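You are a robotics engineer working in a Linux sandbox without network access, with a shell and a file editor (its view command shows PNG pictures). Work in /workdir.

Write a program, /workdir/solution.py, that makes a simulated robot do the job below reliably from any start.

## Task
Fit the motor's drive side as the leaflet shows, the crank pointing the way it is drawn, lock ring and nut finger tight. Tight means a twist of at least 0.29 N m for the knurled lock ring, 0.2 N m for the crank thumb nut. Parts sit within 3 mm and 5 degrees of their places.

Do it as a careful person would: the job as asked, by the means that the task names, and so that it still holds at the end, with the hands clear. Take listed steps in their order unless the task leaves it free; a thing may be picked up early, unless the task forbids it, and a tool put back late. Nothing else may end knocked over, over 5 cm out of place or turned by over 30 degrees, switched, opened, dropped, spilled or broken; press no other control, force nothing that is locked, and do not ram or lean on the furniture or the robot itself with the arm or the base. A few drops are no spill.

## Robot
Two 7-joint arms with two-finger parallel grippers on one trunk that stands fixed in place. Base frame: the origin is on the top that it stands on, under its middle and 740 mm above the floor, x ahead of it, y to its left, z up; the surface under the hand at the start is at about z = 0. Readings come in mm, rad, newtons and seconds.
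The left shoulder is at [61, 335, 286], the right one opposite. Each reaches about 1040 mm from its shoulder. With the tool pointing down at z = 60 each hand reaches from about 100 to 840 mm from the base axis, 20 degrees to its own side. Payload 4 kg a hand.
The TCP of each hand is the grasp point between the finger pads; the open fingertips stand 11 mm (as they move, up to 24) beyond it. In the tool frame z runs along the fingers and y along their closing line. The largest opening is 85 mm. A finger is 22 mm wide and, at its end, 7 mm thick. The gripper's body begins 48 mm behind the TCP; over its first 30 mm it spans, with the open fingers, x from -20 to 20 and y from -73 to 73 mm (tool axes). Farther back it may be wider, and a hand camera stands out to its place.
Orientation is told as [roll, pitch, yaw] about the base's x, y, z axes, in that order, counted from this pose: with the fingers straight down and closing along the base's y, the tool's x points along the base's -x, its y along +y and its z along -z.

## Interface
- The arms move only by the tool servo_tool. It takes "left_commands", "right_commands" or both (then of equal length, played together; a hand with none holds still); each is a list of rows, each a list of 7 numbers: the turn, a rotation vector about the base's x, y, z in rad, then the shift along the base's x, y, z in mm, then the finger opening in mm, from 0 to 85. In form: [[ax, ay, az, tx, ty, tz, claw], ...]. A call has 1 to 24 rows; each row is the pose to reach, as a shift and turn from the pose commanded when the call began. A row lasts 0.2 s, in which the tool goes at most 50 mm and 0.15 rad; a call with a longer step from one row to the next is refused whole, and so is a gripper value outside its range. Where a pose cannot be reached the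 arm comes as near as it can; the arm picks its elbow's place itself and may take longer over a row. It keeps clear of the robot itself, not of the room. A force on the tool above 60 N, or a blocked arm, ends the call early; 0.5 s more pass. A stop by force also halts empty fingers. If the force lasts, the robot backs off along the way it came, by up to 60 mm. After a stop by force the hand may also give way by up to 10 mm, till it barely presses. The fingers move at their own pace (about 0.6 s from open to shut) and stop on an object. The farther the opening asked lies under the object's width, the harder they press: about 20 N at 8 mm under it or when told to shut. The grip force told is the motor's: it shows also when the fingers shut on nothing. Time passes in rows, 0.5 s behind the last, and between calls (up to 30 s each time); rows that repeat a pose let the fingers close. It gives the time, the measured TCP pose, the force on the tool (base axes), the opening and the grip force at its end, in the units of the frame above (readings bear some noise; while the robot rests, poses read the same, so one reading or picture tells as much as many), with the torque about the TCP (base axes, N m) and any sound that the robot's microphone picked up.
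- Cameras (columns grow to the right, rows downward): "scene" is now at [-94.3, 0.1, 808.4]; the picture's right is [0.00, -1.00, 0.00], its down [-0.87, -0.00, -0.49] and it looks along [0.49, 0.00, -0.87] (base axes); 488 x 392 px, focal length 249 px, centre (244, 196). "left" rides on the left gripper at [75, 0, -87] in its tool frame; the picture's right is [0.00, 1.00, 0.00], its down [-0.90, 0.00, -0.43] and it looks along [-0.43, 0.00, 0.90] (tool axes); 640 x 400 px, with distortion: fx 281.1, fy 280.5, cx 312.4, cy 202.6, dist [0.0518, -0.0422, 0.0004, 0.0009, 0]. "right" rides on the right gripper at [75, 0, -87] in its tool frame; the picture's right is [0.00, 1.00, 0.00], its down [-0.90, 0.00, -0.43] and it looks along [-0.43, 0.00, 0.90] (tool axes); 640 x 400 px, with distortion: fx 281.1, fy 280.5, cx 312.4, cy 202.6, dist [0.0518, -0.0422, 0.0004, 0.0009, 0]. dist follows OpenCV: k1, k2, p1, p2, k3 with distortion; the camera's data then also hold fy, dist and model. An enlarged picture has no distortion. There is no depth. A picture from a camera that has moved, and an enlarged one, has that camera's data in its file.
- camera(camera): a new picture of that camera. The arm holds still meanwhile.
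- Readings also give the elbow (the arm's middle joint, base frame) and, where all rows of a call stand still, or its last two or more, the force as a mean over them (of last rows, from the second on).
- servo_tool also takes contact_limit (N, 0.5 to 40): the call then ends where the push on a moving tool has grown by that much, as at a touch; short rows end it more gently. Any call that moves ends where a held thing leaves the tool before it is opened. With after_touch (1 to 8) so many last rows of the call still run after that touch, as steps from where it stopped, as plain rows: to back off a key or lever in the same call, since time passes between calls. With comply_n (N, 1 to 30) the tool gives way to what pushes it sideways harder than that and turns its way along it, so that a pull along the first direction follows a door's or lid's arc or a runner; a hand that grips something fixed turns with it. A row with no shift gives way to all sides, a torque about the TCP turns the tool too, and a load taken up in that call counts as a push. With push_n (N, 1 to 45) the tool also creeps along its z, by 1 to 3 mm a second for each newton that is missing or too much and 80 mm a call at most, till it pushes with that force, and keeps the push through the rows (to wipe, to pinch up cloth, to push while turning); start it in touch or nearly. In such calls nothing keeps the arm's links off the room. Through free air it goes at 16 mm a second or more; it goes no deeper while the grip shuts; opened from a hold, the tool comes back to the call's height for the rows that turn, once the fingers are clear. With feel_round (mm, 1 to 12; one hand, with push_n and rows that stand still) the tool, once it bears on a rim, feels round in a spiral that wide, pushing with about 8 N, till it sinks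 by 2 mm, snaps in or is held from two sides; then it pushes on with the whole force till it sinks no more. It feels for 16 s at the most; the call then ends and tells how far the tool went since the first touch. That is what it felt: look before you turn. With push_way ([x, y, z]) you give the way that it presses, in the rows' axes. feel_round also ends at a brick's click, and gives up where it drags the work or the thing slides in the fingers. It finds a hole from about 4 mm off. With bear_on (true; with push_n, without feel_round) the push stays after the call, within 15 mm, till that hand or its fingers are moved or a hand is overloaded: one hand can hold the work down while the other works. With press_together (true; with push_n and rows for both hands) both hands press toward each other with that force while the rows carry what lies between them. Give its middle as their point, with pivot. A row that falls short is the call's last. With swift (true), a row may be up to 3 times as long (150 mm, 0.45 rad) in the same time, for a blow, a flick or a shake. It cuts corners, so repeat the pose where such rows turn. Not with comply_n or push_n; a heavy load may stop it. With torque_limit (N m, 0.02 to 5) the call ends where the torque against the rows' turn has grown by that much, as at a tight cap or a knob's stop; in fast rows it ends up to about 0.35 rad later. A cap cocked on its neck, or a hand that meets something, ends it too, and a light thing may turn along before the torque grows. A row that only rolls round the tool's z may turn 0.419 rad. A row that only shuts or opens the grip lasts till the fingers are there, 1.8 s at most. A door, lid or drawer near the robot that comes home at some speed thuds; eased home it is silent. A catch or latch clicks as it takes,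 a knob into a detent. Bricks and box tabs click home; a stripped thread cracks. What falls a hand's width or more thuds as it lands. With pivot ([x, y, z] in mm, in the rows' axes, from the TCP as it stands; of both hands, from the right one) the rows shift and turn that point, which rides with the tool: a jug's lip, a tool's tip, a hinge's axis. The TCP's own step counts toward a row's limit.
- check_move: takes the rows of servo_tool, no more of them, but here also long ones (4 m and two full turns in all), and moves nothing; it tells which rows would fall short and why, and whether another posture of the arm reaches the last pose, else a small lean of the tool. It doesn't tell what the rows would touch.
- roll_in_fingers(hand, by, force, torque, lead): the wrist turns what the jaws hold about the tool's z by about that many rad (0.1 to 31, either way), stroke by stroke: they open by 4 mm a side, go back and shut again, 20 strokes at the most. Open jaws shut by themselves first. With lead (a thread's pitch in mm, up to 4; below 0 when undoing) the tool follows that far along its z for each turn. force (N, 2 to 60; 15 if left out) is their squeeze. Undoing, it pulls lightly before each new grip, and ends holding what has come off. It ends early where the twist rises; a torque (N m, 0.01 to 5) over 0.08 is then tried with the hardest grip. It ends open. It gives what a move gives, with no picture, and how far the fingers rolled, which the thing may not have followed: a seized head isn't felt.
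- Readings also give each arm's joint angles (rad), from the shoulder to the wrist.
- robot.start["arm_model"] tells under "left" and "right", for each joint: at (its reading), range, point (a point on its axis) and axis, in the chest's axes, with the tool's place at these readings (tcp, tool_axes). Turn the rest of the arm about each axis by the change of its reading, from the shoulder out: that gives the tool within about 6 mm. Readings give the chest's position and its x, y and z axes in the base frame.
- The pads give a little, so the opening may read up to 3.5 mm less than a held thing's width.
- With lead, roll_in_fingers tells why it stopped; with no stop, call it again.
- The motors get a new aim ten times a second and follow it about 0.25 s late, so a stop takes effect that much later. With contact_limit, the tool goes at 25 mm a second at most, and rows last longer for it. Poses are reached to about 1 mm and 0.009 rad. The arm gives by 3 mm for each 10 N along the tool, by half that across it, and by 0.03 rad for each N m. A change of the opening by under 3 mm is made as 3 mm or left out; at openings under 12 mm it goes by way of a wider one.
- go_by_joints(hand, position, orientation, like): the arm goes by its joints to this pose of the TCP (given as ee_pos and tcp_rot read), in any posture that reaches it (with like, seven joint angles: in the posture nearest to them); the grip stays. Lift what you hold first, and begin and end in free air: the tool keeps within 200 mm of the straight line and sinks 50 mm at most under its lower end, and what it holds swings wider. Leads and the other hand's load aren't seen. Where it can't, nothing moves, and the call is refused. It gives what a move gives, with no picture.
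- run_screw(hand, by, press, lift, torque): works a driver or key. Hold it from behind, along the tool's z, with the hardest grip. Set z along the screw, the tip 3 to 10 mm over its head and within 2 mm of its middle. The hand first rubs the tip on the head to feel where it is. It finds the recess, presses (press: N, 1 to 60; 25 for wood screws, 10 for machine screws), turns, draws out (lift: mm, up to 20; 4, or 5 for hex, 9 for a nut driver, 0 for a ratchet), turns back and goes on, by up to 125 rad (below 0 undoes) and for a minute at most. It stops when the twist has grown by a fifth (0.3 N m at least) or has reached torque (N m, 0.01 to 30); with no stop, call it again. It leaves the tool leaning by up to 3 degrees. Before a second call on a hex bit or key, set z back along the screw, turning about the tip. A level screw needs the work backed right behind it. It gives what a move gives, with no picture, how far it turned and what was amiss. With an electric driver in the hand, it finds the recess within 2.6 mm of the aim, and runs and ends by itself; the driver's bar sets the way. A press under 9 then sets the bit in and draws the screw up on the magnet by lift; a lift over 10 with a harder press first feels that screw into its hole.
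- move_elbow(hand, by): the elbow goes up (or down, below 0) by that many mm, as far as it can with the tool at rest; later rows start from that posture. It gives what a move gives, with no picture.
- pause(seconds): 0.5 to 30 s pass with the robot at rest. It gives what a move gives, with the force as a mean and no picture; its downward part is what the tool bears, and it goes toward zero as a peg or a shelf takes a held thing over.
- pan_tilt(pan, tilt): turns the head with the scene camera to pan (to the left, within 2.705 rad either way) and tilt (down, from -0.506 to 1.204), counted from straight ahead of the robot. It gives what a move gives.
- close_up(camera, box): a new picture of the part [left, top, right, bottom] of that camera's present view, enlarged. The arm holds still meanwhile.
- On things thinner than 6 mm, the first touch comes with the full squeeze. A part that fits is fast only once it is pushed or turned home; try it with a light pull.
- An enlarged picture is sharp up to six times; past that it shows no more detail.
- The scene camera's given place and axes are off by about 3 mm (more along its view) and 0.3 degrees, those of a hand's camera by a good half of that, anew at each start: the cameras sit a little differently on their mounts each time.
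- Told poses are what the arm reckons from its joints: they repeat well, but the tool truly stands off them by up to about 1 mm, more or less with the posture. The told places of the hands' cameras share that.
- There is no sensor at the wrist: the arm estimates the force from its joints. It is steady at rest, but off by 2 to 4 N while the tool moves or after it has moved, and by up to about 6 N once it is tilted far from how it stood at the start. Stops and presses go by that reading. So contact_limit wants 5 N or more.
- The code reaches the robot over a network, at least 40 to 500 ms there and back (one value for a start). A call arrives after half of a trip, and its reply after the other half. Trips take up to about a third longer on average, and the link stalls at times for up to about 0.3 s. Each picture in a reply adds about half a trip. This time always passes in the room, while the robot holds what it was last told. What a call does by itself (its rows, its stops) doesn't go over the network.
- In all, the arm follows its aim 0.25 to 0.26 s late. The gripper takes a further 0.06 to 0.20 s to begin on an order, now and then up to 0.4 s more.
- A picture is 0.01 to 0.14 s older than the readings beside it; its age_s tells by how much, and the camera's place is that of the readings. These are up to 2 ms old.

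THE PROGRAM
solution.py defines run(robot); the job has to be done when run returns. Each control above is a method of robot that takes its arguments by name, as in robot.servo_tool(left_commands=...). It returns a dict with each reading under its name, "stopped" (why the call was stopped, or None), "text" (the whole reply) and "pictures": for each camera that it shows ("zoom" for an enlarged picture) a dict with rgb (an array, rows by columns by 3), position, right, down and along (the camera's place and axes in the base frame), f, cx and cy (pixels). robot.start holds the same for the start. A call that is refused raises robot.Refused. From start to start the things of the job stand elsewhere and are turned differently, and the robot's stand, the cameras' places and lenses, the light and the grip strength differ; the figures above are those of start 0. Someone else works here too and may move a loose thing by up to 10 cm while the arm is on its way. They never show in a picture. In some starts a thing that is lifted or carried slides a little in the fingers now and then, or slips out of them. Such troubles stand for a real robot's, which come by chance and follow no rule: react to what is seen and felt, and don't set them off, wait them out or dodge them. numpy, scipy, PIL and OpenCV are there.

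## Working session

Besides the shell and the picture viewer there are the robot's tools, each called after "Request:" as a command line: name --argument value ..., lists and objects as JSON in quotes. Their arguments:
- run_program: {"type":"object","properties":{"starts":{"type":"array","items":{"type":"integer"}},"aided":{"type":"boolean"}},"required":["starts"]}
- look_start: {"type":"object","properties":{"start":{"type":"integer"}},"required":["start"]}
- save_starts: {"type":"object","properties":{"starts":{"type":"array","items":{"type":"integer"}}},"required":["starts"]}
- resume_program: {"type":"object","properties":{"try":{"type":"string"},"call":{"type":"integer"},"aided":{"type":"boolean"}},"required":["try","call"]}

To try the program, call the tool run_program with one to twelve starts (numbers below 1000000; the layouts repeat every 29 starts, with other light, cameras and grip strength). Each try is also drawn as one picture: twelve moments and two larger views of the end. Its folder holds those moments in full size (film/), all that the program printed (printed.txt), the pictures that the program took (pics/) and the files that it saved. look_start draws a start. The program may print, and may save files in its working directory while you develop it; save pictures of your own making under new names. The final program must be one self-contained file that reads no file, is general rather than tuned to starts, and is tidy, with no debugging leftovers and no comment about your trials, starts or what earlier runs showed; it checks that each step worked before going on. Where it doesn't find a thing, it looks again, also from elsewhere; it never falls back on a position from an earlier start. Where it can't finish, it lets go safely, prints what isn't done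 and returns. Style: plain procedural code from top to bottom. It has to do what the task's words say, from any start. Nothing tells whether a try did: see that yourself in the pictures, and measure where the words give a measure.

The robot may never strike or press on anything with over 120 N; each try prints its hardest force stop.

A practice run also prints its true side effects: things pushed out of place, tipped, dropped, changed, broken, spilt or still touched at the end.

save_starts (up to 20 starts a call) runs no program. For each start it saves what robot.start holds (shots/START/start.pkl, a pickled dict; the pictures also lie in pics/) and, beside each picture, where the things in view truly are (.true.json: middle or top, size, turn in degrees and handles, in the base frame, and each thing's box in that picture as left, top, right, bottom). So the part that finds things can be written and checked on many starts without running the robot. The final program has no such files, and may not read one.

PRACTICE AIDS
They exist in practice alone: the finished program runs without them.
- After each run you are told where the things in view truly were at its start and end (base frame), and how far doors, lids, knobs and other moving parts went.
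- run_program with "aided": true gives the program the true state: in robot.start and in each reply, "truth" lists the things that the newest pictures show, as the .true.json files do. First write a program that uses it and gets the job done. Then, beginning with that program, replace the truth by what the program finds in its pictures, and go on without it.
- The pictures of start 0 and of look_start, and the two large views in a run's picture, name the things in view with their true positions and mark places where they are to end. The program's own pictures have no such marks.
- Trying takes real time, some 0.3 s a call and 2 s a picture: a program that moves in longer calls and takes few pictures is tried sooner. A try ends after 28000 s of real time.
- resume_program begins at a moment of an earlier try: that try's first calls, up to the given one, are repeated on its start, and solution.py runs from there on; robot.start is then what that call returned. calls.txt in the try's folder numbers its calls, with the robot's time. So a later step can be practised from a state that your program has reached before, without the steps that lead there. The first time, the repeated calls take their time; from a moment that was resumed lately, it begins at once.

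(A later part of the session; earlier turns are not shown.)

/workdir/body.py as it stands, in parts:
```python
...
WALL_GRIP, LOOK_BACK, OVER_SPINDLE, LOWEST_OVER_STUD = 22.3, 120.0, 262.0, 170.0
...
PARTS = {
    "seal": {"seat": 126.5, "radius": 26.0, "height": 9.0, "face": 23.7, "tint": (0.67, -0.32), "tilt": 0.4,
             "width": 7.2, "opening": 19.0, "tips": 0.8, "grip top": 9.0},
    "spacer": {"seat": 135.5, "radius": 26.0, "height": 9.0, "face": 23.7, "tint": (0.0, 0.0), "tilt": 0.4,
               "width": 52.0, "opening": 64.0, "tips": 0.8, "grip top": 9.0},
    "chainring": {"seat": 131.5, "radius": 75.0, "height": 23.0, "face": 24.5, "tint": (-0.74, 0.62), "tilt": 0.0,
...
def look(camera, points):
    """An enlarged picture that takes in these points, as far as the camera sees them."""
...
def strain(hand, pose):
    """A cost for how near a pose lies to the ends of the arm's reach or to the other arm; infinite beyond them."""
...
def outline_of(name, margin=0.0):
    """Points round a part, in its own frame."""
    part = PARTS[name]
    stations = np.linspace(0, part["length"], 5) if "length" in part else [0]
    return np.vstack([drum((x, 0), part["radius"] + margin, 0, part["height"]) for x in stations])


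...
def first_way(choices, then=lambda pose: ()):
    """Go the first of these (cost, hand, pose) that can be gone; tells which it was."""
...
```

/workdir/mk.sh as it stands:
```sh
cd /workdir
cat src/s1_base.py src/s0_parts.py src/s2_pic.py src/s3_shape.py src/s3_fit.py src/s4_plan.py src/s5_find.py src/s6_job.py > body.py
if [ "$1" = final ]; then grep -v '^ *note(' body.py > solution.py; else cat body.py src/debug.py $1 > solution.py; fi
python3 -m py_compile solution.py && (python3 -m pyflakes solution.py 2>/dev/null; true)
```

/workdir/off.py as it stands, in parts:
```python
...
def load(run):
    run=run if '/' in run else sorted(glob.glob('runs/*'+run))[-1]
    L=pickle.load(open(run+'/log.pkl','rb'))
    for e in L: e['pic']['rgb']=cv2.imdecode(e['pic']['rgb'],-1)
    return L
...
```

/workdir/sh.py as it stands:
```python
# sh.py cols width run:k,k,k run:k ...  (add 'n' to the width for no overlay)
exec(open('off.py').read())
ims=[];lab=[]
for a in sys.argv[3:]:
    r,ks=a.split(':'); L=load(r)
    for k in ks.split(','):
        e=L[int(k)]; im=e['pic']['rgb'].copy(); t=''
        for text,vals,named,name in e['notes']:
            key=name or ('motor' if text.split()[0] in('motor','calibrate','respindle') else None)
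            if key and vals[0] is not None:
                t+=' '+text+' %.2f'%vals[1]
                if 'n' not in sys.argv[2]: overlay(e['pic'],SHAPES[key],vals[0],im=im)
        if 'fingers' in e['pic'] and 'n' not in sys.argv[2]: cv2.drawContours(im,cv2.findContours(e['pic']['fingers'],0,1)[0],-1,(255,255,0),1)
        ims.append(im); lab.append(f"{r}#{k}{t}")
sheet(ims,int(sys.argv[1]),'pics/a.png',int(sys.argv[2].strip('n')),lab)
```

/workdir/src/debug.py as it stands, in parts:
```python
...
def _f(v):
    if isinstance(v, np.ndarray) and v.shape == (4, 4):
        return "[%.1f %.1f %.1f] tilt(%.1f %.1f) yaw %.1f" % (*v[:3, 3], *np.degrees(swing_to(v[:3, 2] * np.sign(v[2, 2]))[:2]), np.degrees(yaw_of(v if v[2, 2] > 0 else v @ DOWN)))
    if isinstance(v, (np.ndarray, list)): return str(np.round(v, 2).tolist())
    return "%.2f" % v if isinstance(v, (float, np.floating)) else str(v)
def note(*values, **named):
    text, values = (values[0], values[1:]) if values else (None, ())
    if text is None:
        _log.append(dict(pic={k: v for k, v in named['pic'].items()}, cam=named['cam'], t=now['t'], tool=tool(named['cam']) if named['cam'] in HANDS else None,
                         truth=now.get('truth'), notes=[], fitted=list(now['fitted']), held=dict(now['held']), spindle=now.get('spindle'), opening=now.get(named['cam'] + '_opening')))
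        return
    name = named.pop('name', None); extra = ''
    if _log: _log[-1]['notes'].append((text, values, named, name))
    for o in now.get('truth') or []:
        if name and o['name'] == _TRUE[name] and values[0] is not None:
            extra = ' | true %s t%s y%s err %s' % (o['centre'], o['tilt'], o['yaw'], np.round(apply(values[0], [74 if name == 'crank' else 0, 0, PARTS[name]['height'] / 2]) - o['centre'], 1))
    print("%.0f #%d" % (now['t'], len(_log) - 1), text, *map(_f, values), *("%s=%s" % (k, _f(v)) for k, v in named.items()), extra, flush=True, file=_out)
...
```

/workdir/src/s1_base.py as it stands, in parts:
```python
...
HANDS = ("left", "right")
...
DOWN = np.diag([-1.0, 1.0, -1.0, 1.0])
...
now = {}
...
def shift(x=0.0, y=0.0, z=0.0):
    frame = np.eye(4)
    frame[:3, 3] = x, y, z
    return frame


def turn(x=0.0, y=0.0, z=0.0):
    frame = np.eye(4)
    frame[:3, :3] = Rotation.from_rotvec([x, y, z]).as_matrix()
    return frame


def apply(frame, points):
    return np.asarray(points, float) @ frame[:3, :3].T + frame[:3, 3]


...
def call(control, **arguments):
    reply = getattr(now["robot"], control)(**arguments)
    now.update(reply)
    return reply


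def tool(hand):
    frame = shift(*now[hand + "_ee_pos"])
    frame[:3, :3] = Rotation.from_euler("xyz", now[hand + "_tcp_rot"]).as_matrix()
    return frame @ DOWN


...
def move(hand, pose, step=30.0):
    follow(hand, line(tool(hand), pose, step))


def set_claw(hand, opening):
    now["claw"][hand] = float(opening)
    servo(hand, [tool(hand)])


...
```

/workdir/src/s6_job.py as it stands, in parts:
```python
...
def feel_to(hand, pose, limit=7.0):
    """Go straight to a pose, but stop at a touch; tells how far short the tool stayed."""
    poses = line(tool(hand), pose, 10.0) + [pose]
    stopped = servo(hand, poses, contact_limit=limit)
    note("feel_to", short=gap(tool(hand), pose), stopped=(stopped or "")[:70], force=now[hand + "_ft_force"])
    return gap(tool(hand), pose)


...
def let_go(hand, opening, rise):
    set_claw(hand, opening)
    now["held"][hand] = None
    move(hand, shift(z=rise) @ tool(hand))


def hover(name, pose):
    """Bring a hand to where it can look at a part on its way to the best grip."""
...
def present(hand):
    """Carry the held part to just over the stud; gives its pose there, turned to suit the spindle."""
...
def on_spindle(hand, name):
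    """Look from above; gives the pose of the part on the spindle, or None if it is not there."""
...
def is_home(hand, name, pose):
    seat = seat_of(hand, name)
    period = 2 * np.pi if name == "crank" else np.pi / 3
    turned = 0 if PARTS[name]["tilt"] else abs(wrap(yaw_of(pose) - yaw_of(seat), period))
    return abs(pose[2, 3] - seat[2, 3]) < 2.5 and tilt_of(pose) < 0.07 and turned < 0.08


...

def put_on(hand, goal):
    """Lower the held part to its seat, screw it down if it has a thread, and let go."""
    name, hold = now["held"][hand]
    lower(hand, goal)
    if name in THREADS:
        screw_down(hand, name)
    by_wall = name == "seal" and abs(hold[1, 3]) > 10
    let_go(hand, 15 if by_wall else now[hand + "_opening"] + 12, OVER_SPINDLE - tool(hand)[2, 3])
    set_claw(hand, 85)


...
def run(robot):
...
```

```bash
cd /workdir; cat > nt.sh <<'E'
# nt.sh run pattern [width]
R=$(ls -d runs/*$1|tail -1); grep -E "${2:-.}" $R/notes.txt | sed 's/stopped=stopped in row \([0-9]*\) ([a-z]* hand): the force on the tool changed by as muc[h]*/TOUCH/; s/ colour=True//' | cut -c1-${3:-200}
E
for s in 0 33; do echo == $s; sh nt.sh _start$s "lowered|again|on spindle|roll|TROUBLE|set down|Error|check"; done
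```

```text
== 0
84 #10 set down [174.0 102.4 61.5] tilt(30.8 20.4) yaw 119.1 choices=193 
122 #14 lowered [404.6 -35.2 194.1] tilt(0.5 -0.0) yaw 0.3 enough=192.00 
124 #14 lowered [407.0 -35.8 194.1] tilt(0.1 -0.1) yaw -0.2 enough=192.00 
127 #14 lowered [404.5 -34.5 195.2] tilt(-0.1 0.0) yaw 0.3 enough=192.00 
130 #14 lowered [403.9 -34.8 194.3] tilt(-0.3 -0.1) yaw -0.2 enough=192.00 
132 #14 lowered [403.6 -35.4 192.9] tilt(-0.2 0.1) yaw 0.3 enough=192.00 
136 #15 on spindle seal [405.1 -35.0 154.6] tilt(22.1 0.8) yaw -90.1 0.70 home=0.12  | true [405.0, -36.0, 158.0] t21 y-14.0 err [ 0.2 -0.7  0.8]
146 #15 again [404.4 -32.8 176.9] tilt(0.2 -0.1) yaw -177.9 opening=43.90 force=1.40 
148 #15 lowered [404.7 -35.2 153.2] tilt(-0.1 -0.1) yaw -90.0 enough=150.86 
151 #15 lowered [404.9 -35.5 152.7] tilt(-0.1 -0.1) yaw -90.0 enough=150.86 
154 #15 lowered [406.8 -35.3 153.1] tilt(0.0 -0.4) yaw -90.1 enough=150.86 
156 #15 lowered [405.7 -34.3 153.3] tilt(-0.1 0.1) yaw -90.1 enough=150.86 
159 #15 lowered [405.5 -34.2 153.2] tilt(-0.2 -0.4) yaw -90.1 enough=150.86 
162 #15 lowered [404.1 -34.2 153.2] tilt(-0.1 0.2) yaw -90.1 enough=150.86 
164 #15 lowered [404.3 -35.3 152.7] tilt(-0.2 -0.0) yaw -90.1 enough=150.86 
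167 #15 lowered [404.5 -36.0 152.7] tilt(-0.1 -0.1) yaw -90.0 enough=150.86 
169 #15 lowered [407.8 -35.5 153.1] tilt(0.1 -0.3) yaw -89.9 enough=150.86 
172 #15 lowered [406.7 -34.2 153.4] tilt(0.0 0.2) yaw -90.0 enough=150.86 
174 #15 lowered [404.9 -33.9 153.2] tilt(-0.3 -0.2) yaw -90.2 enough=150.86 
177 #15 lowered [403.7 -33.9 153.5] tilt(0.2 -0.0) yaw -90.2 enough=150.86 
180 #15 lowered [403.2 -35.6 152.6] tilt(-0.3 -0.1) yaw -90.1 enough=150.86 
180 #15 TROUBLE the seal does not go onto the spindle 
188 #15 set down [461.4 -178.1 66.6] tilt(0.0 -0.2) yaw 137.2 choices=320 
    put_on(hand, take_again(hand, name, pose))
== 33
72 #10 set down [140.1 69.4 62.5] tilt(-10.4 32.6) yaw -165.9 choices=170 
101 #14 lowered [405.6 -34.8 192.4] tilt(0.2 0.1) yaw 0.0 enough=192.00 
104 #15 on spindle seal [406.0 -34.4 128.6] tilt(-0.1 0.4) yaw -90.0 0.88 home=0.70  | true [405.0, -35.0, 132.0] t0 y-100.0 err [1.1 0.6 1.1]
131 #19 lowered [405.5 -35.0 148.5] tilt(-0.3 -0.1) yaw -0.1 enough=152.15 
135 #20 on spindle spacer [405.9 -34.7 137.1] tilt(0.1 0.1) yaw -89.7 0.77 home=0.62  | true [405.0, -35.0, 141.0] t0 y-112.0 err [0.9 0.3 0.6]
157 #24 lowered [406.2 -35.4 136.4] tilt(-0.2 0.0) yaw 30.7 enough=139.66 
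161 #25 on spindle chainring [405.2 -34.5 131.6] tilt(0.5 0.5) yaw -89.5 0.82 home=0.66  | true [405.0, -35.0, 143.0] t0 y-90.0 err [0.3 0.4 0.1]
186 #29 lowered [405.6 -34.2 142.8] tilt(-0.0 0.2) yaw 89.9 enough=145.50 
190 #30 on spindle guard [405.7 -34.5 143.3] tilt(0.1 0.4) yaw -89.9 0.76 home=0.61  | true [405.0, -35.0, 154.0] t0 y-30.0 err [0.7 0.5 0.3]
217 #34 lowered [405.4 -36.4 170.1] tilt(-0.6 -0.1) yaw -0.1 enough=172.00 
    note("roll", tool(hand), rolled=reply.get("fingers rolled"), stopped=reply["stopped"], keys=[k + str(reply[k]) for k in reply if "left" not in k and "right" not in k][3:][-5:-2])
numpy._core._exceptions._UFuncNoLoopError: ufunc 'multiply' did not contain a loop with signature matching types (dtype('<U28'), dtype('float64')) -> None
```

```bash
cd /workdir && for s in 36 13; do echo == $s; sh nt.sh _start$s "lowered|again|on spindle|roll|TROUBLE|set down|Error|check|hover|shut|hold" 170 | awk '/lowered/{n++; if(n>2) next} !/lowered/{n=0} {print}' | head -32; done; python3 - <<'E'
import glob
from PIL import Image
print(glob.glob('/workdir/runs/023_start0/film/*'))
E
```

```text
== 36
55 #7 hover left [313.9 380.2 145.0] tilt(0.0 -0.0) yaw -90.0 choices=234 best=12.01 lean=0.00 elbow=-50.97 
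58 #8 hover left [318.0 384.1 145.0] tilt(-0.0 0.0) yaw -90.0 choices=243 best=9.67 lean=0.00 elbow=-51.99 
64 #9 shut opening=7.20 force=34.70 
66 #10 hold seal [295.2 383.6 51.0] tilt(0.1 0.9) yaw -0.1 0.70 moved=[-0.2 -0.9 0.1] tilt(0.2 1.0) yaw -0.1 pitch=1.00  | true [295.0, 384.0, 56.0] t0 y-170.0 err [ 0.3 
73 #11 hold seal [404.6 -35.9 228.1] tilt(-0.2 0.4) yaw -30.1 0.62 moved=[0.6 0.1 0.2] tilt(-0.3 0.3) yaw 0.0 pitch=0.42  | true [405.0, -35.0, 232.0] t0 y160.0 err [-0.4
77 #11 lowered [406.4 -36.2 192.7] tilt(-0.2 -0.1) yaw -30.1 enough=192.00 
82 #12 on spindle seal [405.2 -35.5 164.5] tilt(4.7 23.3) yaw -88.9 0.49 home=0.23  | true [408.0, -37.0, 167.0] t30 y163.0 err [-1.   1.2  1.7]
95 #12 again [404.4 -35.4 186.0] tilt(-0.1 -0.1) yaw 78.4 opening=43.20 force=0.10 
97 #12 lowered [404.9 -36.2 160.9] tilt(-0.0 0.0) yaw -88.9 enough=151.65 
100 #12 lowered [405.1 -37.6 160.9] tilt(-0.0 0.0) yaw -88.9 enough=151.65 
126 #12 TROUBLE the seal does not go onto the spindle 
133 #12 set down [189.8 0.6 56.8] tilt(-0.1 -0.1) yaw 77.3 choices=321 
142 #12 hover left [167.6 -0.1 145.0] tilt(0.0 -0.0) yaw 90.0 choices=426 best=0.75 lean=0.00 elbow=21.92 
142 #13 TROUBLE the seal is not where it was 
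248 #39 TROUBLE the seal is not to be seen 
349 #65 TROUBLE the seal is not to be seen 
== 13
55 #7 hover left [267.9 384.1 137.0] tilt(-12.0 20.8) yaw -150.0 choices=42 best=83.39 lean=24.00 elbow=-36.07 
58 #8 hover left [270.2 305.3 145.3] tilt(5.9 22.0) yaw 165.0 choices=76 best=87.34 lean=22.81 elbow=-5.33 
63 #9 shut opening=5.00 force=25.50 
64 #10 hold seal [231.1 341.1 58.4] tilt(0.9 -12.3) yaw -0.3 0.52 moved=[1.9 1.4 2.0] tilt(4.1 -0.2) yaw -0.7 pitch=35.49  | true [231.0, 340.0, 62.0] t13 y89.0 err [-0.9
69 #10 set down [333.6 420.2 62.1] tilt(-35.1 5.4) yaw -105.8 choices=191 
75 #10 hover left [330.9 414.4 145.0] tilt(0.0 -0.0) yaw -105.0 choices=285 best=2.24 lean=0.00 elbow=-40.15 
77 #11 hover left [331.2 415.0 145.0] tilt(-0.0 0.0) yaw -105.0 choices=284 best=1.02 lean=0.00 elbow=-40.83 
82 #12 shut opening=6.80 force=27.40 
84 #13 hold seal [309.3 419.3 50.2] tilt(0.7 0.7) yaw 0.0 0.71 moved=[-0.8 -0.3 0.4] tilt(0.7 0.3) yaw -0.0 pitch=0.86  | true [311.0, 419.0, 55.0] t0 y-180.0 err [-1.6  
90 #14 hold seal [405.0 -33.1 228.3] tilt(0.4 -0.4) yaw -14.8 0.65 moved=[-0.1 0.0 0.2] tilt(0.3 -0.2) yaw 0.0 pitch=0.34  | true [405.0, -34.0, 233.0] t0 y165.0 err [-0.
93 #14 lowered [405.2 -33.7 192.8] tilt(-0.4 -0.1) yaw -14.8 enough=192.00 
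97 #15 on spindle seal [405.6 -32.9 155.8] tilt(14.1 20.6) yaw -90.8 0.73 home=0.19  | true [406.0, -36.0, 158.0] t24 y168.0 err [1.1 2.  1.9]
104 #15 again [404.5 -32.6 176.9] tilt(0.4 0.1) yaw -124.3 opening=43.60 force=1.00 
106 #15 lowered [405.2 -33.5 153.0] tilt(-0.3 -0.2) yaw -90.8 enough=152.01 
109 #16 on spindle seal [405.0 -33.4 155.5] tilt(14.3 20.6) yaw -90.7 0.73 home=0.18  | true [406.0, -36.0, 158.0] t24 y167.0 err [0.5 1.5 1.6]
116 #16 again [404.4 -32.8 176.2] tilt(0.3 0.3) yaw -125.1 opening=43.60 force=1.10 
118 #16 lowered [405.5 -33.5 152.9] tilt(-0.4 -0.1) yaw -90.7 enough=152.36 
122 #17 on spindle seal [405.0 -33.1 155.2] tilt(14.8 20.3) yaw -90.6 0.73 home=0.20  | true [406.0, -36.0, 158.0] t24 y167.0 err [0.5 1.8 1.3]
129 #17 again [404.4 -32.6 175.4] tilt(0.1 0.1) yaw -126.0 opening=43.60 force=1.00 
131 #17 lowered [405.1 -33.3 154.3] tilt(-0.1 -0.1) yaw -90.6 enough=152.86 
134 #17 TROUBLE the seal does not seat 
215 #43 TROUBLE the seal is not to be seen 
292 #69 TROUBLE the seal is not to be seen 
371 #95 TROUBLE the seal is not to be seen 
['/workdir/runs/023_start0/film/01_14s.png', '/workdir/runs/023_start0/film/09_148s.png', '/workdir/runs/023_start0/film/06_99s.png', '/workdir/runs/023_start0/film/03_49s.png', '/workdir/runs/023_start0/film/11_198s.png', '/workdir/runs/023_start0/film/07_118s.png', '/workdir/runs/023_start0/film/08_132s.png', '/workdir/runs/023_start0/film/02_33s.png', '/workdir/runs/023_start0/film/00_0s.png', '/workdir/runs/023_start0/film/05_86s.png', '/workdir/runs/023_start0/film/10_176s.png', '/workdir/runs/023_start0/film/04_68s.png']
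```

```bash
cd /workdir && python3 sh.py 3 560 023_start0:15 023_start36:12 023_start13:15 023_start33:15,20,30; cat runs/023_start0/calls.txt | sed -n '60,82p' | tr '\n' ';'; echo; cat runs/023_start36/calls.txt | sed -n '36,48p' | tr '\n' ';'; echo; cat runs/023_start13/calls.txt | sed -n '48,64p' | tr '\n' ';'
```

```text
60 113.5 s check_move;61 117.6 s servo_tool;62 118.0 s close_up;63 119.5 s servo_tool;64 122.1 s servo_tool;65 123.2 s servo_tool;66 124.5 s servo_tool;67 125.6 s servo_tool;68 127.1 s servo_tool;69 128.3 s servo_tool;70 129.5 s servo_tool;71 130.7 s servo_tool;72 131.9 s servo_tool;73 133.3 s servo_tool;74 134.7 s servo_tool;75 136.4 s servo_tool;76 136.8 s close_up;77 138.0 s check_move;78 139.7 s servo_tool;79 144.2 s servo_tool;80 145.8 s servo_tool;81 147.0 s servo_tool;82 148.5 s servo_tool;
36 66.1 s close_up;37 66.6 s check_move;38 71.4 s servo_tool;39 73.2 s servo_tool;40 73.6 s close_up;41 74.8 s servo_tool;42 77.2 s servo_tool;43 78.4 s servo_tool;44 79.7 s servo_tool;45 81.5 s servo_tool;46 81.8 s close_up;47 82.8 s check_move;48 87.7 s servo_tool;
48 76.8 s servo_tool;49 78.2 s servo_tool;50 78.2 s close_up;51 79.4 s servo_tool;52 81.2 s servo_tool;53 82.2 s servo_tool;54 83.5 s servo_tool;55 83.6 s close_up;56 83.7 s check_move;57 88.3 s servo_tool;58 90.0 s servo_tool;59 90.1 s close_up;60 91.0 s servo_tool;61 93.2 s servo_tool;62 94.8 s servo_tool;63 95.7 s servo_tool;64 97.1 s servo_tool;
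```

View /workdir/pics/a.png

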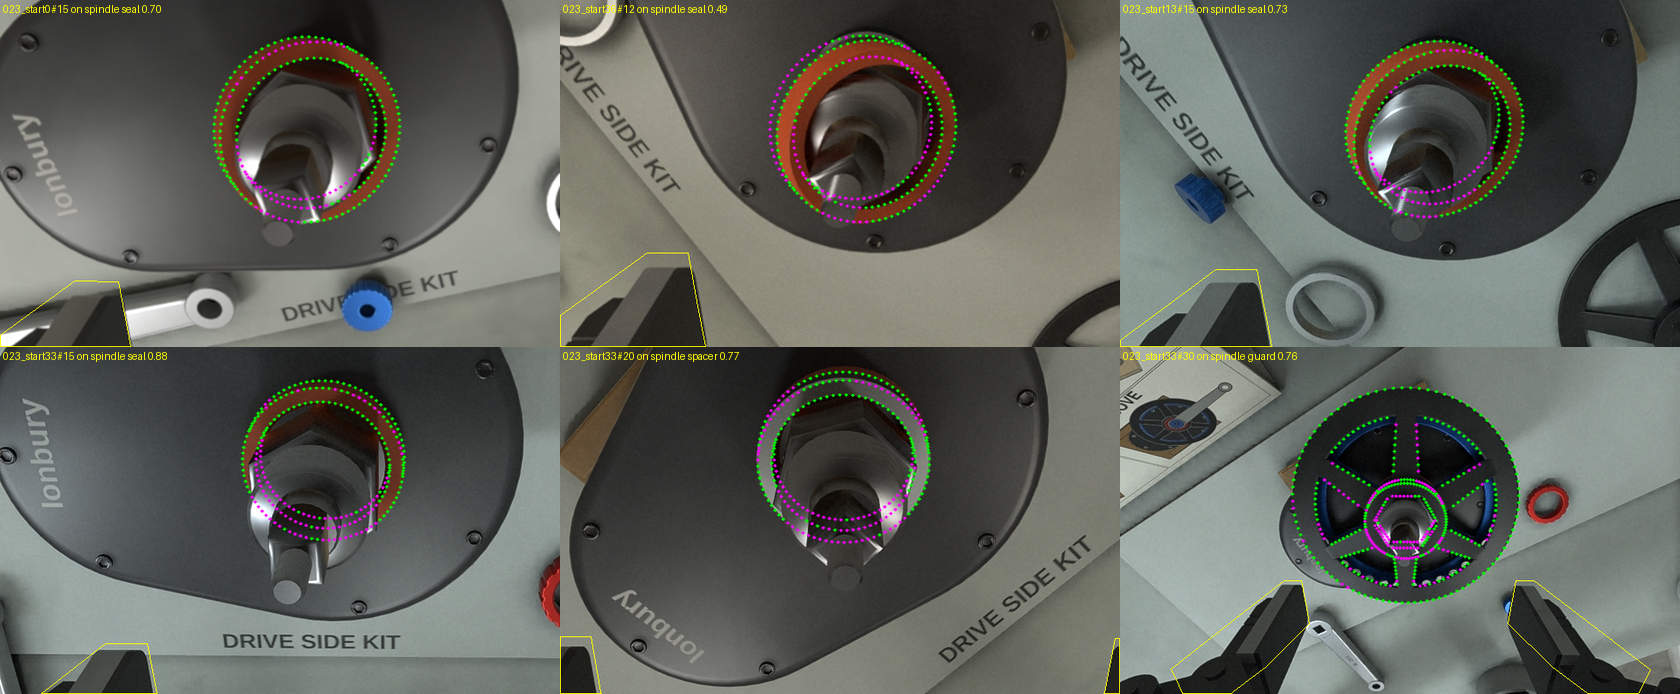

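```bash
cd /workdir && grep -l -i seal runs/00*/printed.txt runs/01[0-7]*/printed.txt; for r in $(grep -l -i "dust seal" runs/00*/solution.py runs/01[0-7]*/solution.py | head -6); do d=$(dirname $r); echo == $d; grep -v "stops so far" $d/printed.txt | cut -c1-170 | head -22; done
```

```text
runs/004_start0/printed.txt
runs/010_start0/printed.txt
runs/011_start0/printed.txt
runs/013_start0/printed.txt
runs/016_start0/printed.txt
== runs/011_start0
 [190.3  59.7  21. ] [-0.002, 0.002, 1.573] F [1.3, 0.4, 0.9] T [-0.14, 0.21, 0.04] 70.3 0.0 
c=50 [190.   61.1  21.6] [0.0, -0.007, 1.564] F [-0.8, -0.3, 0.1] T [-0.05, -0.09, 0.14] 51.1 1.0 
  up slow [189.8  61.3  36.6] [-0.002, 0.002, 1.572] F [-1.0, 0.1, -1.4] T [-0.13, -0.08, -0.1] 50.4 0.1 
   | left joints allow a turn about the tool's z of: [4.014, -4.712]
   seal ([189.0, 61.0, 5.0], [52.0, 52.0, 9.0], 0)
  up fast [189.5  60.7 127.7] [-0.004, 0.005, 1.573] F [0.7, -0.3, 0.8] T [0.02, 0.11, -0.07] 50.4 0.0 
   | left joints allow a turn about the tool's z of: [4.189, -4.538]
   seal ([189.0, 61.0, 5.0], [52.0, 52.0, 9.0], 0)
c=48 [189.2  60.9  21.8] [0.002, 0.004, 1.569] F [0.0, -0.1, 1.3] T [-0.16, -0.13, 0.07] 48.4 0.3 
  up slow [189.1  60.8  36.9] [0.0, 0.004, 1.569] F [0.6, -0.6, -0.2] T [-0.01, 0.11, -0.27] 48.4 1.1 
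   | left joints allow a turn about the tool's z of: [4.014, -4.712]
   seal ([189.0, 61.0, 16.0], [52.0, 52.0, 9.0], 0)
  up fast [188.9  61.5 126.8] [-0.002, -0.004, 1.569] F [1.8, 0.2, -0.6] T [-0.13, 0.25, 0.05] 48.0 0.1 
   | left joints allow a turn about the tool's z of: [4.189, -4.538]
   seal ([185.0, 63.0, 5.0], [52.0, 52.0, 9.0], 0)
c=46 [184.7  63.8  22.6] [0.002, 0.002, 1.571] F [1.1, 0.5, 0.9] T [-0.23, 0.03, 0.06] 45.1 1.2 
  up slow [185.   63.1  38.1] [0.0, 0.002, 1.571] F [-0.1, 0.5, -0.2] T [-0.22, -0.07, -0.11] 44.9 1.0 
   | left joints allow a turn about the tool's z of: [4.014, -4.712]
   seal ([185.0, 63.0, 5.0], [52.0, 52.0, 9.0], 0)
  up fast [184.5  63.2 128. ] [-0.003, -0.003, 1.571] F [0.5, -0.3, -0.1] T [-0.23, 0.13, -0.02] 47.2 0.0 
   | left joints allow a turn about the tool's z of: [4.189, -4.538]
   seal ([185.0, 63.0, 5.0], [52.0, 52.0, 9.0], 0)
== runs/012_start0
od 0 47 -0.7 (45.6, 0.6, 2.7) ([191.0, 61.0, 5.0], 0) ([191.0, 61.0, 5.0], 0) 48.4 0.0
od 0 30 0 (31.9, 3.7, 4.0) ([191.0, 60.0, 22.0], 0) ([191.0, 60.0, 22.0], 0) 31.9 3.6
od 0 10 0 (24.8, 19.8, 4.7) ([191.0, 61.0, 23.0], 0) ([191.0, 61.0, 23.0], 0) 24.8 20.1
od 0.5 48 0.5 (48.4, 1.4, 1.6) ([191.0, 60.0, 9.0], 6) ([191.0, 60.0, 5.0], 0) 47.5 0.0
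od 0.5 44 0.5 (44.4, 1.6, -0.6) ([191.0, 59.0, 5.0], 0) ([191.0, 59.0, 5.0], 0) 43.6 0.1
od 0.5 40 0.5 (40.4, 1.8, 1.9) ([191.0, 59.0, 19.0], 0) ([191.0, 59.0, 17.0], 1) 40.4 0.9
od 0.25 46 0.5 (46.8, 1.0, 1.6) ([192.0, 61.0, 5.0], 0) ([192.0, 61.0, 5.0], 0) 46.4 0.0
wall 0 0 1 (7.2, 19.6, 1.3) ([192.0, 61.0, 26.0], 0) ([192.0, 61.0, 26.0], 0) 7.2 19.7
wall 0 0 4.5 (7.2, 19.5, 0.4) ([192.0, 60.0, 26.0], 0) ([192.0, 60.0, 26.0], 0) 7.2 20.0
== runs/013_start0
 [190.2  60.2  24.5] [0.0, 0.003, 1.572] F [-0.3, -0.1, 3.4] T [-0.1, 0.16, 0.16] 28.8 5.5 
 [405.  -35.3 214.9] [0.005, -0.002, 1.569] F [-0.1, -0.1, 0.2] T [-0.18, 0.08, 0.04] 51.6 19.6 
    TRUE dust seal ([405.0, -34.0, 198.0], 0, -19.0)
seal down [405.2 -35.6 203.1] [0.005, -0.004, 1.569] F [0.4, 0.4, -0.3] T [-0.14, 0.3, 0.17] 51.6 20.1 
    TRUE dust seal ([405.0, -34.0, 186.0], 0, -19.0)
   | left joints allow a turn about the tool's z of: [3.142, -4.712]
    TRUE dust seal ([405.0, -35.0, 132.0], 0, -20.0)
 [ 285.1 -140.2   30.8] [0.002, 0.001, -0.503] F [-1.1, -1.1, -0.3] T [0.11, -0.2, -0.17] 52.0 20.0 
spacer down [404.9 -36.  167.8] [-0.001, 0.002, -1.574] F [0.9, -1.0, 1.6] T [0.14, 0.17, -0.16] 52.0 20.2 stopped in row 20 (right hand): the force on the tool changed b
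   | right joints allow a turn about the tool's z of: [4.887, -3.142]
    TRUE chainring spacer ([405.0, -35.0, 141.0], 0, -152.0)
hub [399.8 278.6  44.1] [-0.002, -0.005, 1.513] F [0.2, 0.2, 1.7] T [-0.22, -0.19, 0.03] 55.9 19.9 
 [399.9 279.  100.1] [0.005, 0.003, 1.524] F [0.5, -0.4, -1.7] T [-0.07, 0.19, 0.05] 55.9 19.7 
    TRUE dished chainring ([400.0, 280.0, 76.0], 1, 87.0)
 [404.5 -35.2 205. ] [-0.007, 0.007, 1.569] F [0.1, 1.6, -0.6] T [-0.33, 0.13, 0.08] 55.9 20.0 
    TRUE dished chainring ([405.0, -35.0, 181.0], 1, 90.0)
chainring down [404.5 -35.4 183.7] [-0.005, 0.007, 1.569] F [-0.5, 0.5, -0.2] T [-0.18, -0.12, 0.08] 55.9 19.6 
chainring down [404.8 -35.8 168. ] [0.001, -0.002, 1.569] F [0.2, 0.5, 3.0] T [-0.16, 0.13, 0.15] 55.9 20.2 stopped in row 17 (left hand): the force on the tool changed b
    TRUE dished chainring ([405.0, -35.0, 144.0], 0, 90.0)
```

```bash
cd /workdir && python3 - <<'E'
s=open('src/debug.py').read()
s=s.replace("def note(*values, **named):","def note(*values, **named):\n    try: _note(*values, **named)\n    except Exception as e: print('note failed', e, file=_out)\ndef _note(*values, **named):")
s=s.replace("    if isinstance(v, (np.ndarray, list)): return","    if isinstance(v, np.ndarray) or isinstance(v, list) and v and not isinstance(v[0], str): return")
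open('src/debug.py','w').write(s)
s=open('src/s6_job.py').read()
s=s.replace(''', keys=[k + str(reply[k]) for k in reply if "left" not in k and "right" not in k][3:][-5:-2])''',''', torque=now[hand + "_wrist_torque"], opening=now[hand + "_opening"])''')
open('src/s6_job.py','w').write(s)
E
cat > rs.py <<'E'
# rs.py testfile run run ... : builds a solution for resume_program; testfile defines test(robot)
import sys,re,pickle,glob,subprocess,numpy as np
am=pickle.load(open('shots/0/start.pkl','rb'))['arm_model']
am={h:{'point':np.array(am[h]['point']).tolist()} for h in('left','right')}
S={}
for r in sys.argv[2:]:
    d=sorted(glob.glob('runs/*'+r))[-1]; v={}
    for m in re.finditer(r'spindle (left|right) \[(\S+) (\S+) \S+\] .* yaw (\S+) error=(\[.*\])',open(d+'/notes.txt').read()):
        v[m[1]]=(float(m[2]),float(m[3]),float(m[4]),eval(m[5]))
    ts=[float(l.split()[1]) for l in open(d+'/calls.txt')]
    S[r]=(v,ts)
open('resume_tail.py','w').write(f'''
_S={S!r}
def _run(robot):
    t=robot.start['t']
    v,_=min(_S.values(),key=lambda s:min(abs(x-t) for x in s[1])) if not globals().get('WHICH') else _S[WHICH]
    now.update(robot.start,robot=robot,arm_model={am!r},fitted=[],places={{}},lenses={{}})
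    for c in('scene','left','right'): now['lenses'][c]=call('camera',camera=c)['pictures'][c]
    now.update({{"claw":{{h:(0. if now[h+'_grasp_force']>8 else min(85.,now[h+'_opening'])) for h in HANDS}},"held":dict.fromkeys(HANDS),"failed grips":[],"false finds":{{}},
      "start tools":{{h:tool(h) for h in HANDS}},"spindle by":{{h:shift(*v[h][:2])@turn(z=np.radians(v[h][2])) for h in HANDS}},
      "camera error":dict({{h:np.array(v[h][3]) for h in HANDS}},scene=np.zeros(3))}})
    now['spindle']=now['spindle by']['right']
    test(min(HANDS,key=lambda h:np.linalg.norm(tool(h)[:2,3]-now['spindle'][:2,3])))
'''+open(sys.argv[1]).read())
subprocess.run(['sh','mk.sh','resume_tail.py'])
E
python3 - <<'E'
s=open('/workdir/src/s6_job.py').read()
s=s.replace('''def put_on(''','''def press_home(hand, name, pose):
    """Centre a ring that hangs on the spindle and press on its high side with the fingertips."""
    axis = shift(*now["spindle by"][hand][:2, 3])
    yaw = np.arctan2(pose[1, 2], pose[0, 2])
    over = min((axis @ shift(z=OVER_SPINDLE) @ turn(z=yaw + side * np.pi / 2) @ DOWN for side in (-1, 1)),
               key=lambda over: strain(hand, over))
    now["claw"][hand] = 2 * PARTS[name]["face"] - 3
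    first_way([(0, hand, over)])
    feel_to(hand, shift(z=LOWEST_OVER_STUD - OVER_SPINDLE) @ over, 12)
    note("pressed", tool(hand))
    move(hand, over)
    set_claw(hand, 85)


def put_on(''')
open('/workdir/src/s6_job.py','w').write(s)
E
cat > t3.py <<'E'
WHICH='023_start36'
def test(hand):
    for k in range(4):
        pose=on_spindle(hand,'seal')
        if is_home(hand,'seal',pose): break
        press_home(hand,'seal',pose)
E
python3 rs.py t3.py 023_start36
```

```text
(no output)
```

Request:
resume_program --try "runs/023_start36" --call 46 --aided true

```text
start 36: the program ran to its end; ended at 131 s after 28 calls; force stops 0; side effects: none; picture: runs/024_start36/film.png
truly, at the start (base frame, mm): dust seal middle [296.0, 385.0, 5.0], turned -172.0 degrees; chainring spacer middle [276.0, 50.0, 14.0], turned 134.0 degrees; dished chainring middle [407.0, 240.0, 21.0], turned -3.0 degrees; chain guard middle [429.0, -314.0, 20.0], turned 68.0 degrees; spindle bush middle [158.0, -325.0, 5.0], turned 146.0 degrees; short crank middle [211.0, 176.0, 16.0], turned -170.0 degrees; knurled lock ring middle [202.0, -227.0, 6.0], turned 161.0 degrees; crank thumb nut middle [135.0, -64.0, 7.0], turned 36.0 degrees; cradled motor middle [405.0, -5.0, 113.0], turned -90.0 degrees; drive kit board middle [375.0, -10.0, 5.0], turned -90.0 degrees; motor leaflet middle [623.0, 242.0, 133.0], turned -90.0 degrees
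truly, at the end (base frame, mm): dust seal middle [410.0, -34.0, 169.0], turned 162.0 degrees; chainring spacer middle [276.0, 50.0, 14.0], turned 134.0 degrees; dished chainring middle [407.0, 240.0, 21.0], turned -3.0 degrees; chain guard middle [429.0, -314.0, 20.0], turned 68.0 degrees; spindle bush middle [158.0, -325.0, 5.0], turned 146.0 degrees; short crank middle [211.0, 176.0, 16.0], turned -170.0 degrees; knurled lock ring middle [202.0, -227.0, 6.0], turned 161.0 degrees; crank thumb nut middle [135.0, -64.0, 7.0], turned 36.0 degrees; cradled motor middle [405.0, -5.0, 113.0], turned -90.0 degrees; drive kit board middle [375.0, -10.0, 5.0], turned -90.0 degrees; motor leaflet middle [623.0, 242.0, 133.0], turned -90.0 degrees
END fitted 0 t 130 real 226 cpu 3
```

```bash
cd /workdir; sh nt.sh _start36 . 200
```

```text
82 #0 on spindle seal [405.2 -35.6 164.7] tilt(4.9 23.3) yaw -88.8 0.50 home=0.17  | true [408.0, -37.0, 167.0] t30 y163.0 err [-1.   1.   1.8]
96 #0 feel_to short=12.23 TOUCH force=[-0.4, 3.4, 2.6] 
96 #0 pressed [405.3 -35.3 182.2] tilt(0.2 -0.9) yaw 78.3 
99 #1 on spindle seal [410.0 -35.1 143.8] tilt(0.4 -29.0) yaw -90.0 0.50 home=0.24  | true [409.0, -36.0, 169.0] t34 y163.0 err [ -1.2   0.8 -21.3]
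107 #1 feel_to short=10.57 TOUCH force=[-1.7, -0.1, 0.9] 
107 #1 pressed [406.6 -36.1 180.4] tilt(-0.3 -0.6) yaw 90.8 
110 #2 on spindle seal [409.9 -34.3 144.1] tilt(5.0 -27.6) yaw -91.0 0.43 home=0.23  | true [410.0, -35.0, 169.0] t35 y162.0 err [ -2.2   0.3 -20.9]
117 #2 feel_to short=9.64 TOUCH force=[-1.1, -0.8, 2.3] 
117 #2 pressed [406.8 -36.3 179.4] tilt(0.0 -0.7) yaw 100.3 
120 #3 on spindle seal [409.0 -32.9 143.3] tilt(12.4 -24.1) yaw -88.1 0.41 home=0.14  | true [410.0, -34.0, 169.0] t38 y162.0 err [ -2.8   0.2 -21.7]
128 #3 feel_to short=10.90 TOUCH force=[0.1, -0.5, 0.1] 
128 #3 pressed [406.6 -35.2 180.7] tilt(0.2 -0.8) yaw 117.2 
```

```bash
cd /workdir && sed -n '18,32p' runs/023_start36/calls.txt | tr '\n' ';'; cat > t3.py <<'E'
WHICH='023_start36'
def test(hand):
    hand='left'
    P=[true for true in now['truth'] if true['name']=='dust seal']
    pose=shift(295.5,384.5,0)
    PARTS['seal'].update(width=52.,opening=64.)
    globals()['WALL_GRIP']=0.
    hand,grip=hover('seal',pose)
    feel_to(hand,grip); hold=np.linalg.inv(tool(hand))@pose
    def st(t): note(t,tool(hand)@hold,name='seal',opening=now[hand+'_opening'],force=now[hand+'_grasp_force'],F=now[hand+'_ft_force'])
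    set_claw(hand,0); look(hand,apply(pose,outline_of('seal',12))); st('shut')
    now['held'][hand]='seal',hold
    move(hand,shift(z=50)@tool(hand),15); look(hand,apply(tool(hand)@hold,outline_of('seal',12))); st('up')
    goal=present(hand); look(hand,apply(tool(hand)@hold,outline_of('seal',12))); st('over')
    for z in (220,214,208,202,196,188,180,170,160,150):
        feel_to(hand,shift(z=z-goal[2,3])@goal@np.linalg.inv(hold)); 
        if z in(214,202,188): look(hand,apply(tool(hand)@hold,outline_of('seal',12)))
        st('at %d'%z)
    let_go(hand,64,90); on_spindle(hand,'seal')
E
python3 rs.py t3.py 023_start36
```

```text
18 33.2 s servo_tool;19 35.4 s servo_tool;20 35.8 s close_up;21 36.4 s check_move;22 40.0 s servo_tool;23 40.3 s close_up;24 40.7 s close_up;25 52.6 s check_move;26 55.2 s servo_tool;27 55.5 s close_up;28 56.4 s check_move;29 57.6 s servo_tool;30 59.2 s servo_tool;31 59.5 s close_up;32 60.8 s servo_tool;
```

Request:
resume_program --try "runs/023_start36" --call 24 --aided true

```text
start 36: the program ran to its end; ended at 80 s after 30 calls; force stops 0; side effects: none; picture: runs/025_start36/film.png
truly, at the start (base frame, mm): dust seal middle [296.0, 385.0, 5.0], turned -172.0 degrees; chainring spacer middle [276.0, 50.0, 14.0], turned 134.0 degrees; dished chainring middle [407.0, 240.0, 21.0], turned -3.0 degrees; chain guard middle [429.0, -314.0, 20.0], turned 68.0 degrees; spindle bush middle [158.0, -325.0, 5.0], turned 146.0 degrees; short crank middle [211.0, 176.0, 16.0], turned -170.0 degrees; knurled lock ring middle [202.0, -227.0, 6.0], turned 161.0 degrees; crank thumb nut middle [135.0, -64.0, 7.0], turned 36.0 degrees; cradled motor middle [405.0, -5.0, 113.0], turned -90.0 degrees; drive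 kit board middle [375.0, -10.0, 5.0], turned -90.0 degrees; motor leaflet middle [623.0, 242.0, 133.0], turned -90.0 degrees
truly, at the end (base frame, mm): dust seal middle [405.0, -34.0, 132.0], turned -171.0 degrees; chainring spacer middle [276.0, 50.0, 14.0], turned 134.0 degrees; dished chainring middle [407.0, 240.0, 21.0], turned -3.0 degrees; chain guard middle [429.0, -314.0, 20.0], turned 68.0 degrees; spindle bush middle [158.0, -325.0, 5.0], turned 146.0 degrees; short crank middle [211.0, 176.0, 16.0], turned -170.0 degrees; knurled lock ring middle [202.0, -227.0, 6.0], turned 161.0 degrees; crank thumb nut middle [135.0, -64.0, 7.0], turned 36.0 degrees; cradled motor middle [405.0, -5.0, 113.0], turned -90.0 degrees; drive kit board middle [375.0, -10.0, 5.0], turned -90.0 degrees; motor leaflet middle [623.0, 242.0, 133.0], turned -90.0 degrees
END fitted 0 t 80 real 155 cpu 2
```

```bash
cd /workdir && sh nt.sh _start36 . 200 | grep -v feel_to; python3 sh.py 4 440n _start36:0,1,2,3,4,5,6
```

```text
46 #-1 hover left [309.6 408.9 140.5] tilt(-10.4 6.0) yaw -120.0 choices=228 best=72.25 lean=12.00 elbow=-52.97 
53 #0 shut [295.9 385.7 2.8] tilt(-0.2 -0.1) yaw 0.1 opening=24.00 force=35.10 F=[0.0, 1.1, 8.9]  | true [296.0, 385.0, 5.0] t0 y-172.0 err [-0.1  0.7  2.3]
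55 #1 up [296.0 385.4 50.1] tilt(-0.3 -0.2) yaw 0.1 opening=24.00 force=34.80 F=[0.3, 1.8, 1.5]  | true [296.0, 385.0, 52.0] t0 y-173.0 err [-0.   0.4  2.6]
62 #2 over [404.1 -35.3 228.4] tilt(0.3 -0.0) yaw 0.1 opening=24.00 force=35.20 F=[-0.4, 0.5, 0.0]  | true [404.0, -36.0, 230.0] t1 y-173.0 err [0.1 0.7 2.9]
64 #2 at 220 [404.7 -36.0 219.4] tilt(-0.2 0.0) yaw 0.1 opening=24.00 force=34.30 F=[-0.3, 1.7, 0.7]  | true [405.0, -36.0, 221.0] t0 y-173.0 err [-0.3  0.   2.9]
65 #3 at 214 [404.8 -35.9 214.1] tilt(-0.2 0.0) yaw 0.1 opening=38.80 force=37.70 F=[0.2, 0.0, 1.6]  | true [405.0, -36.0, 216.0] t2 y-171.0 err [-0.2  0.1  2.6]
67 #3 at 208 [405.5 -36.3 208.1] tilt(0.4 0.0) yaw 0.1 opening=50.80 force=34.90 F=[1.6, 1.2, 0.4]  | true [406.0, -36.0, 211.0] t2 y-172.0 err [-0.5 -0.3  1.6]
68 #4 at 202 [403.9 -35.9 202.0] tilt(-0.2 0.0) yaw 0.0 opening=51.50 force=34.70 F=[0.8, 0.8, 0.8]  | true [404.0, -35.0, 205.0] t2 y-172.0 err [-0.1 -0.9  1.5]
70 #4 at 196 [405.1 -36.3 195.6] tilt(-0.2 0.0) yaw 0.0 opening=51.50 force=34.70 F=[-0.2, 1.7, 0.4]  | true [405.0, -36.0, 199.0] t2 y-172.0 err [ 0.1 -0.3  1.1]
71 #5 at 188 [404.4 -35.9 188.0] tilt(0.2 0.0) yaw 0.1 opening=51.50 force=35.10 F=[0.1, 1.4, 0.5]  | true [405.0, -35.0, 191.0] t2 y-172.0 err [-0.6 -0.9  1.5]
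73 #5 at 180 [404.6 -36.3 180.5] tilt(0.3 -0.0) yaw 0.1 opening=51.50 force=35.10 F=[0.8, 1.0, 0.8]  | true [405.0, -36.0, 183.0] t2 y-172.0 err [-0.4 -0.3  2. ]
74 #5 at 170 [405.0 -35.9 169.7] tilt(-0.2 0.1) yaw 0.1 opening=51.50 force=34.80 F=[0.9, 1.5, 1.7]  | true [405.0, -36.0, 173.0] t2 y-172.0 err [-0.   0.1  1.2]
76 #5 at 160 [405.0 -35.9 159.4] tilt(-0.2 0.1) yaw 0.1 opening=51.50 force=35.00 F=[0.7, -0.1, 0.9]  | true [405.0, -35.0, 162.0] t2 y-172.0 err [-0.  -0.9  1.9]
77 #5 at 150 [404.8 -36.1 150.9] tilt(0.3 -0.0) yaw 0.1 opening=51.50 force=34.30 F=[-0.5, -0.1, 0.6]  | true [405.0, -36.0, 154.0] t2 y-172.0 err [-0.2 -0.1  1.4]
80 #6 on spindle seal [405.0 -34.9 129.2] tilt(-0.6 0.4) yaw -89.9 0.83 home=0.66  | true [405.0, -34.0, 132.0] t0 y-171.0 err [ 0.1 -0.8  1.7]Traceback (most recent call last):
  File "/workdir/sh.py", line 11, in <module>
    t+=' '+text+' %.2f'%vals[1]
                        ~~~~^^^
IndexError: tuple index out of range
```

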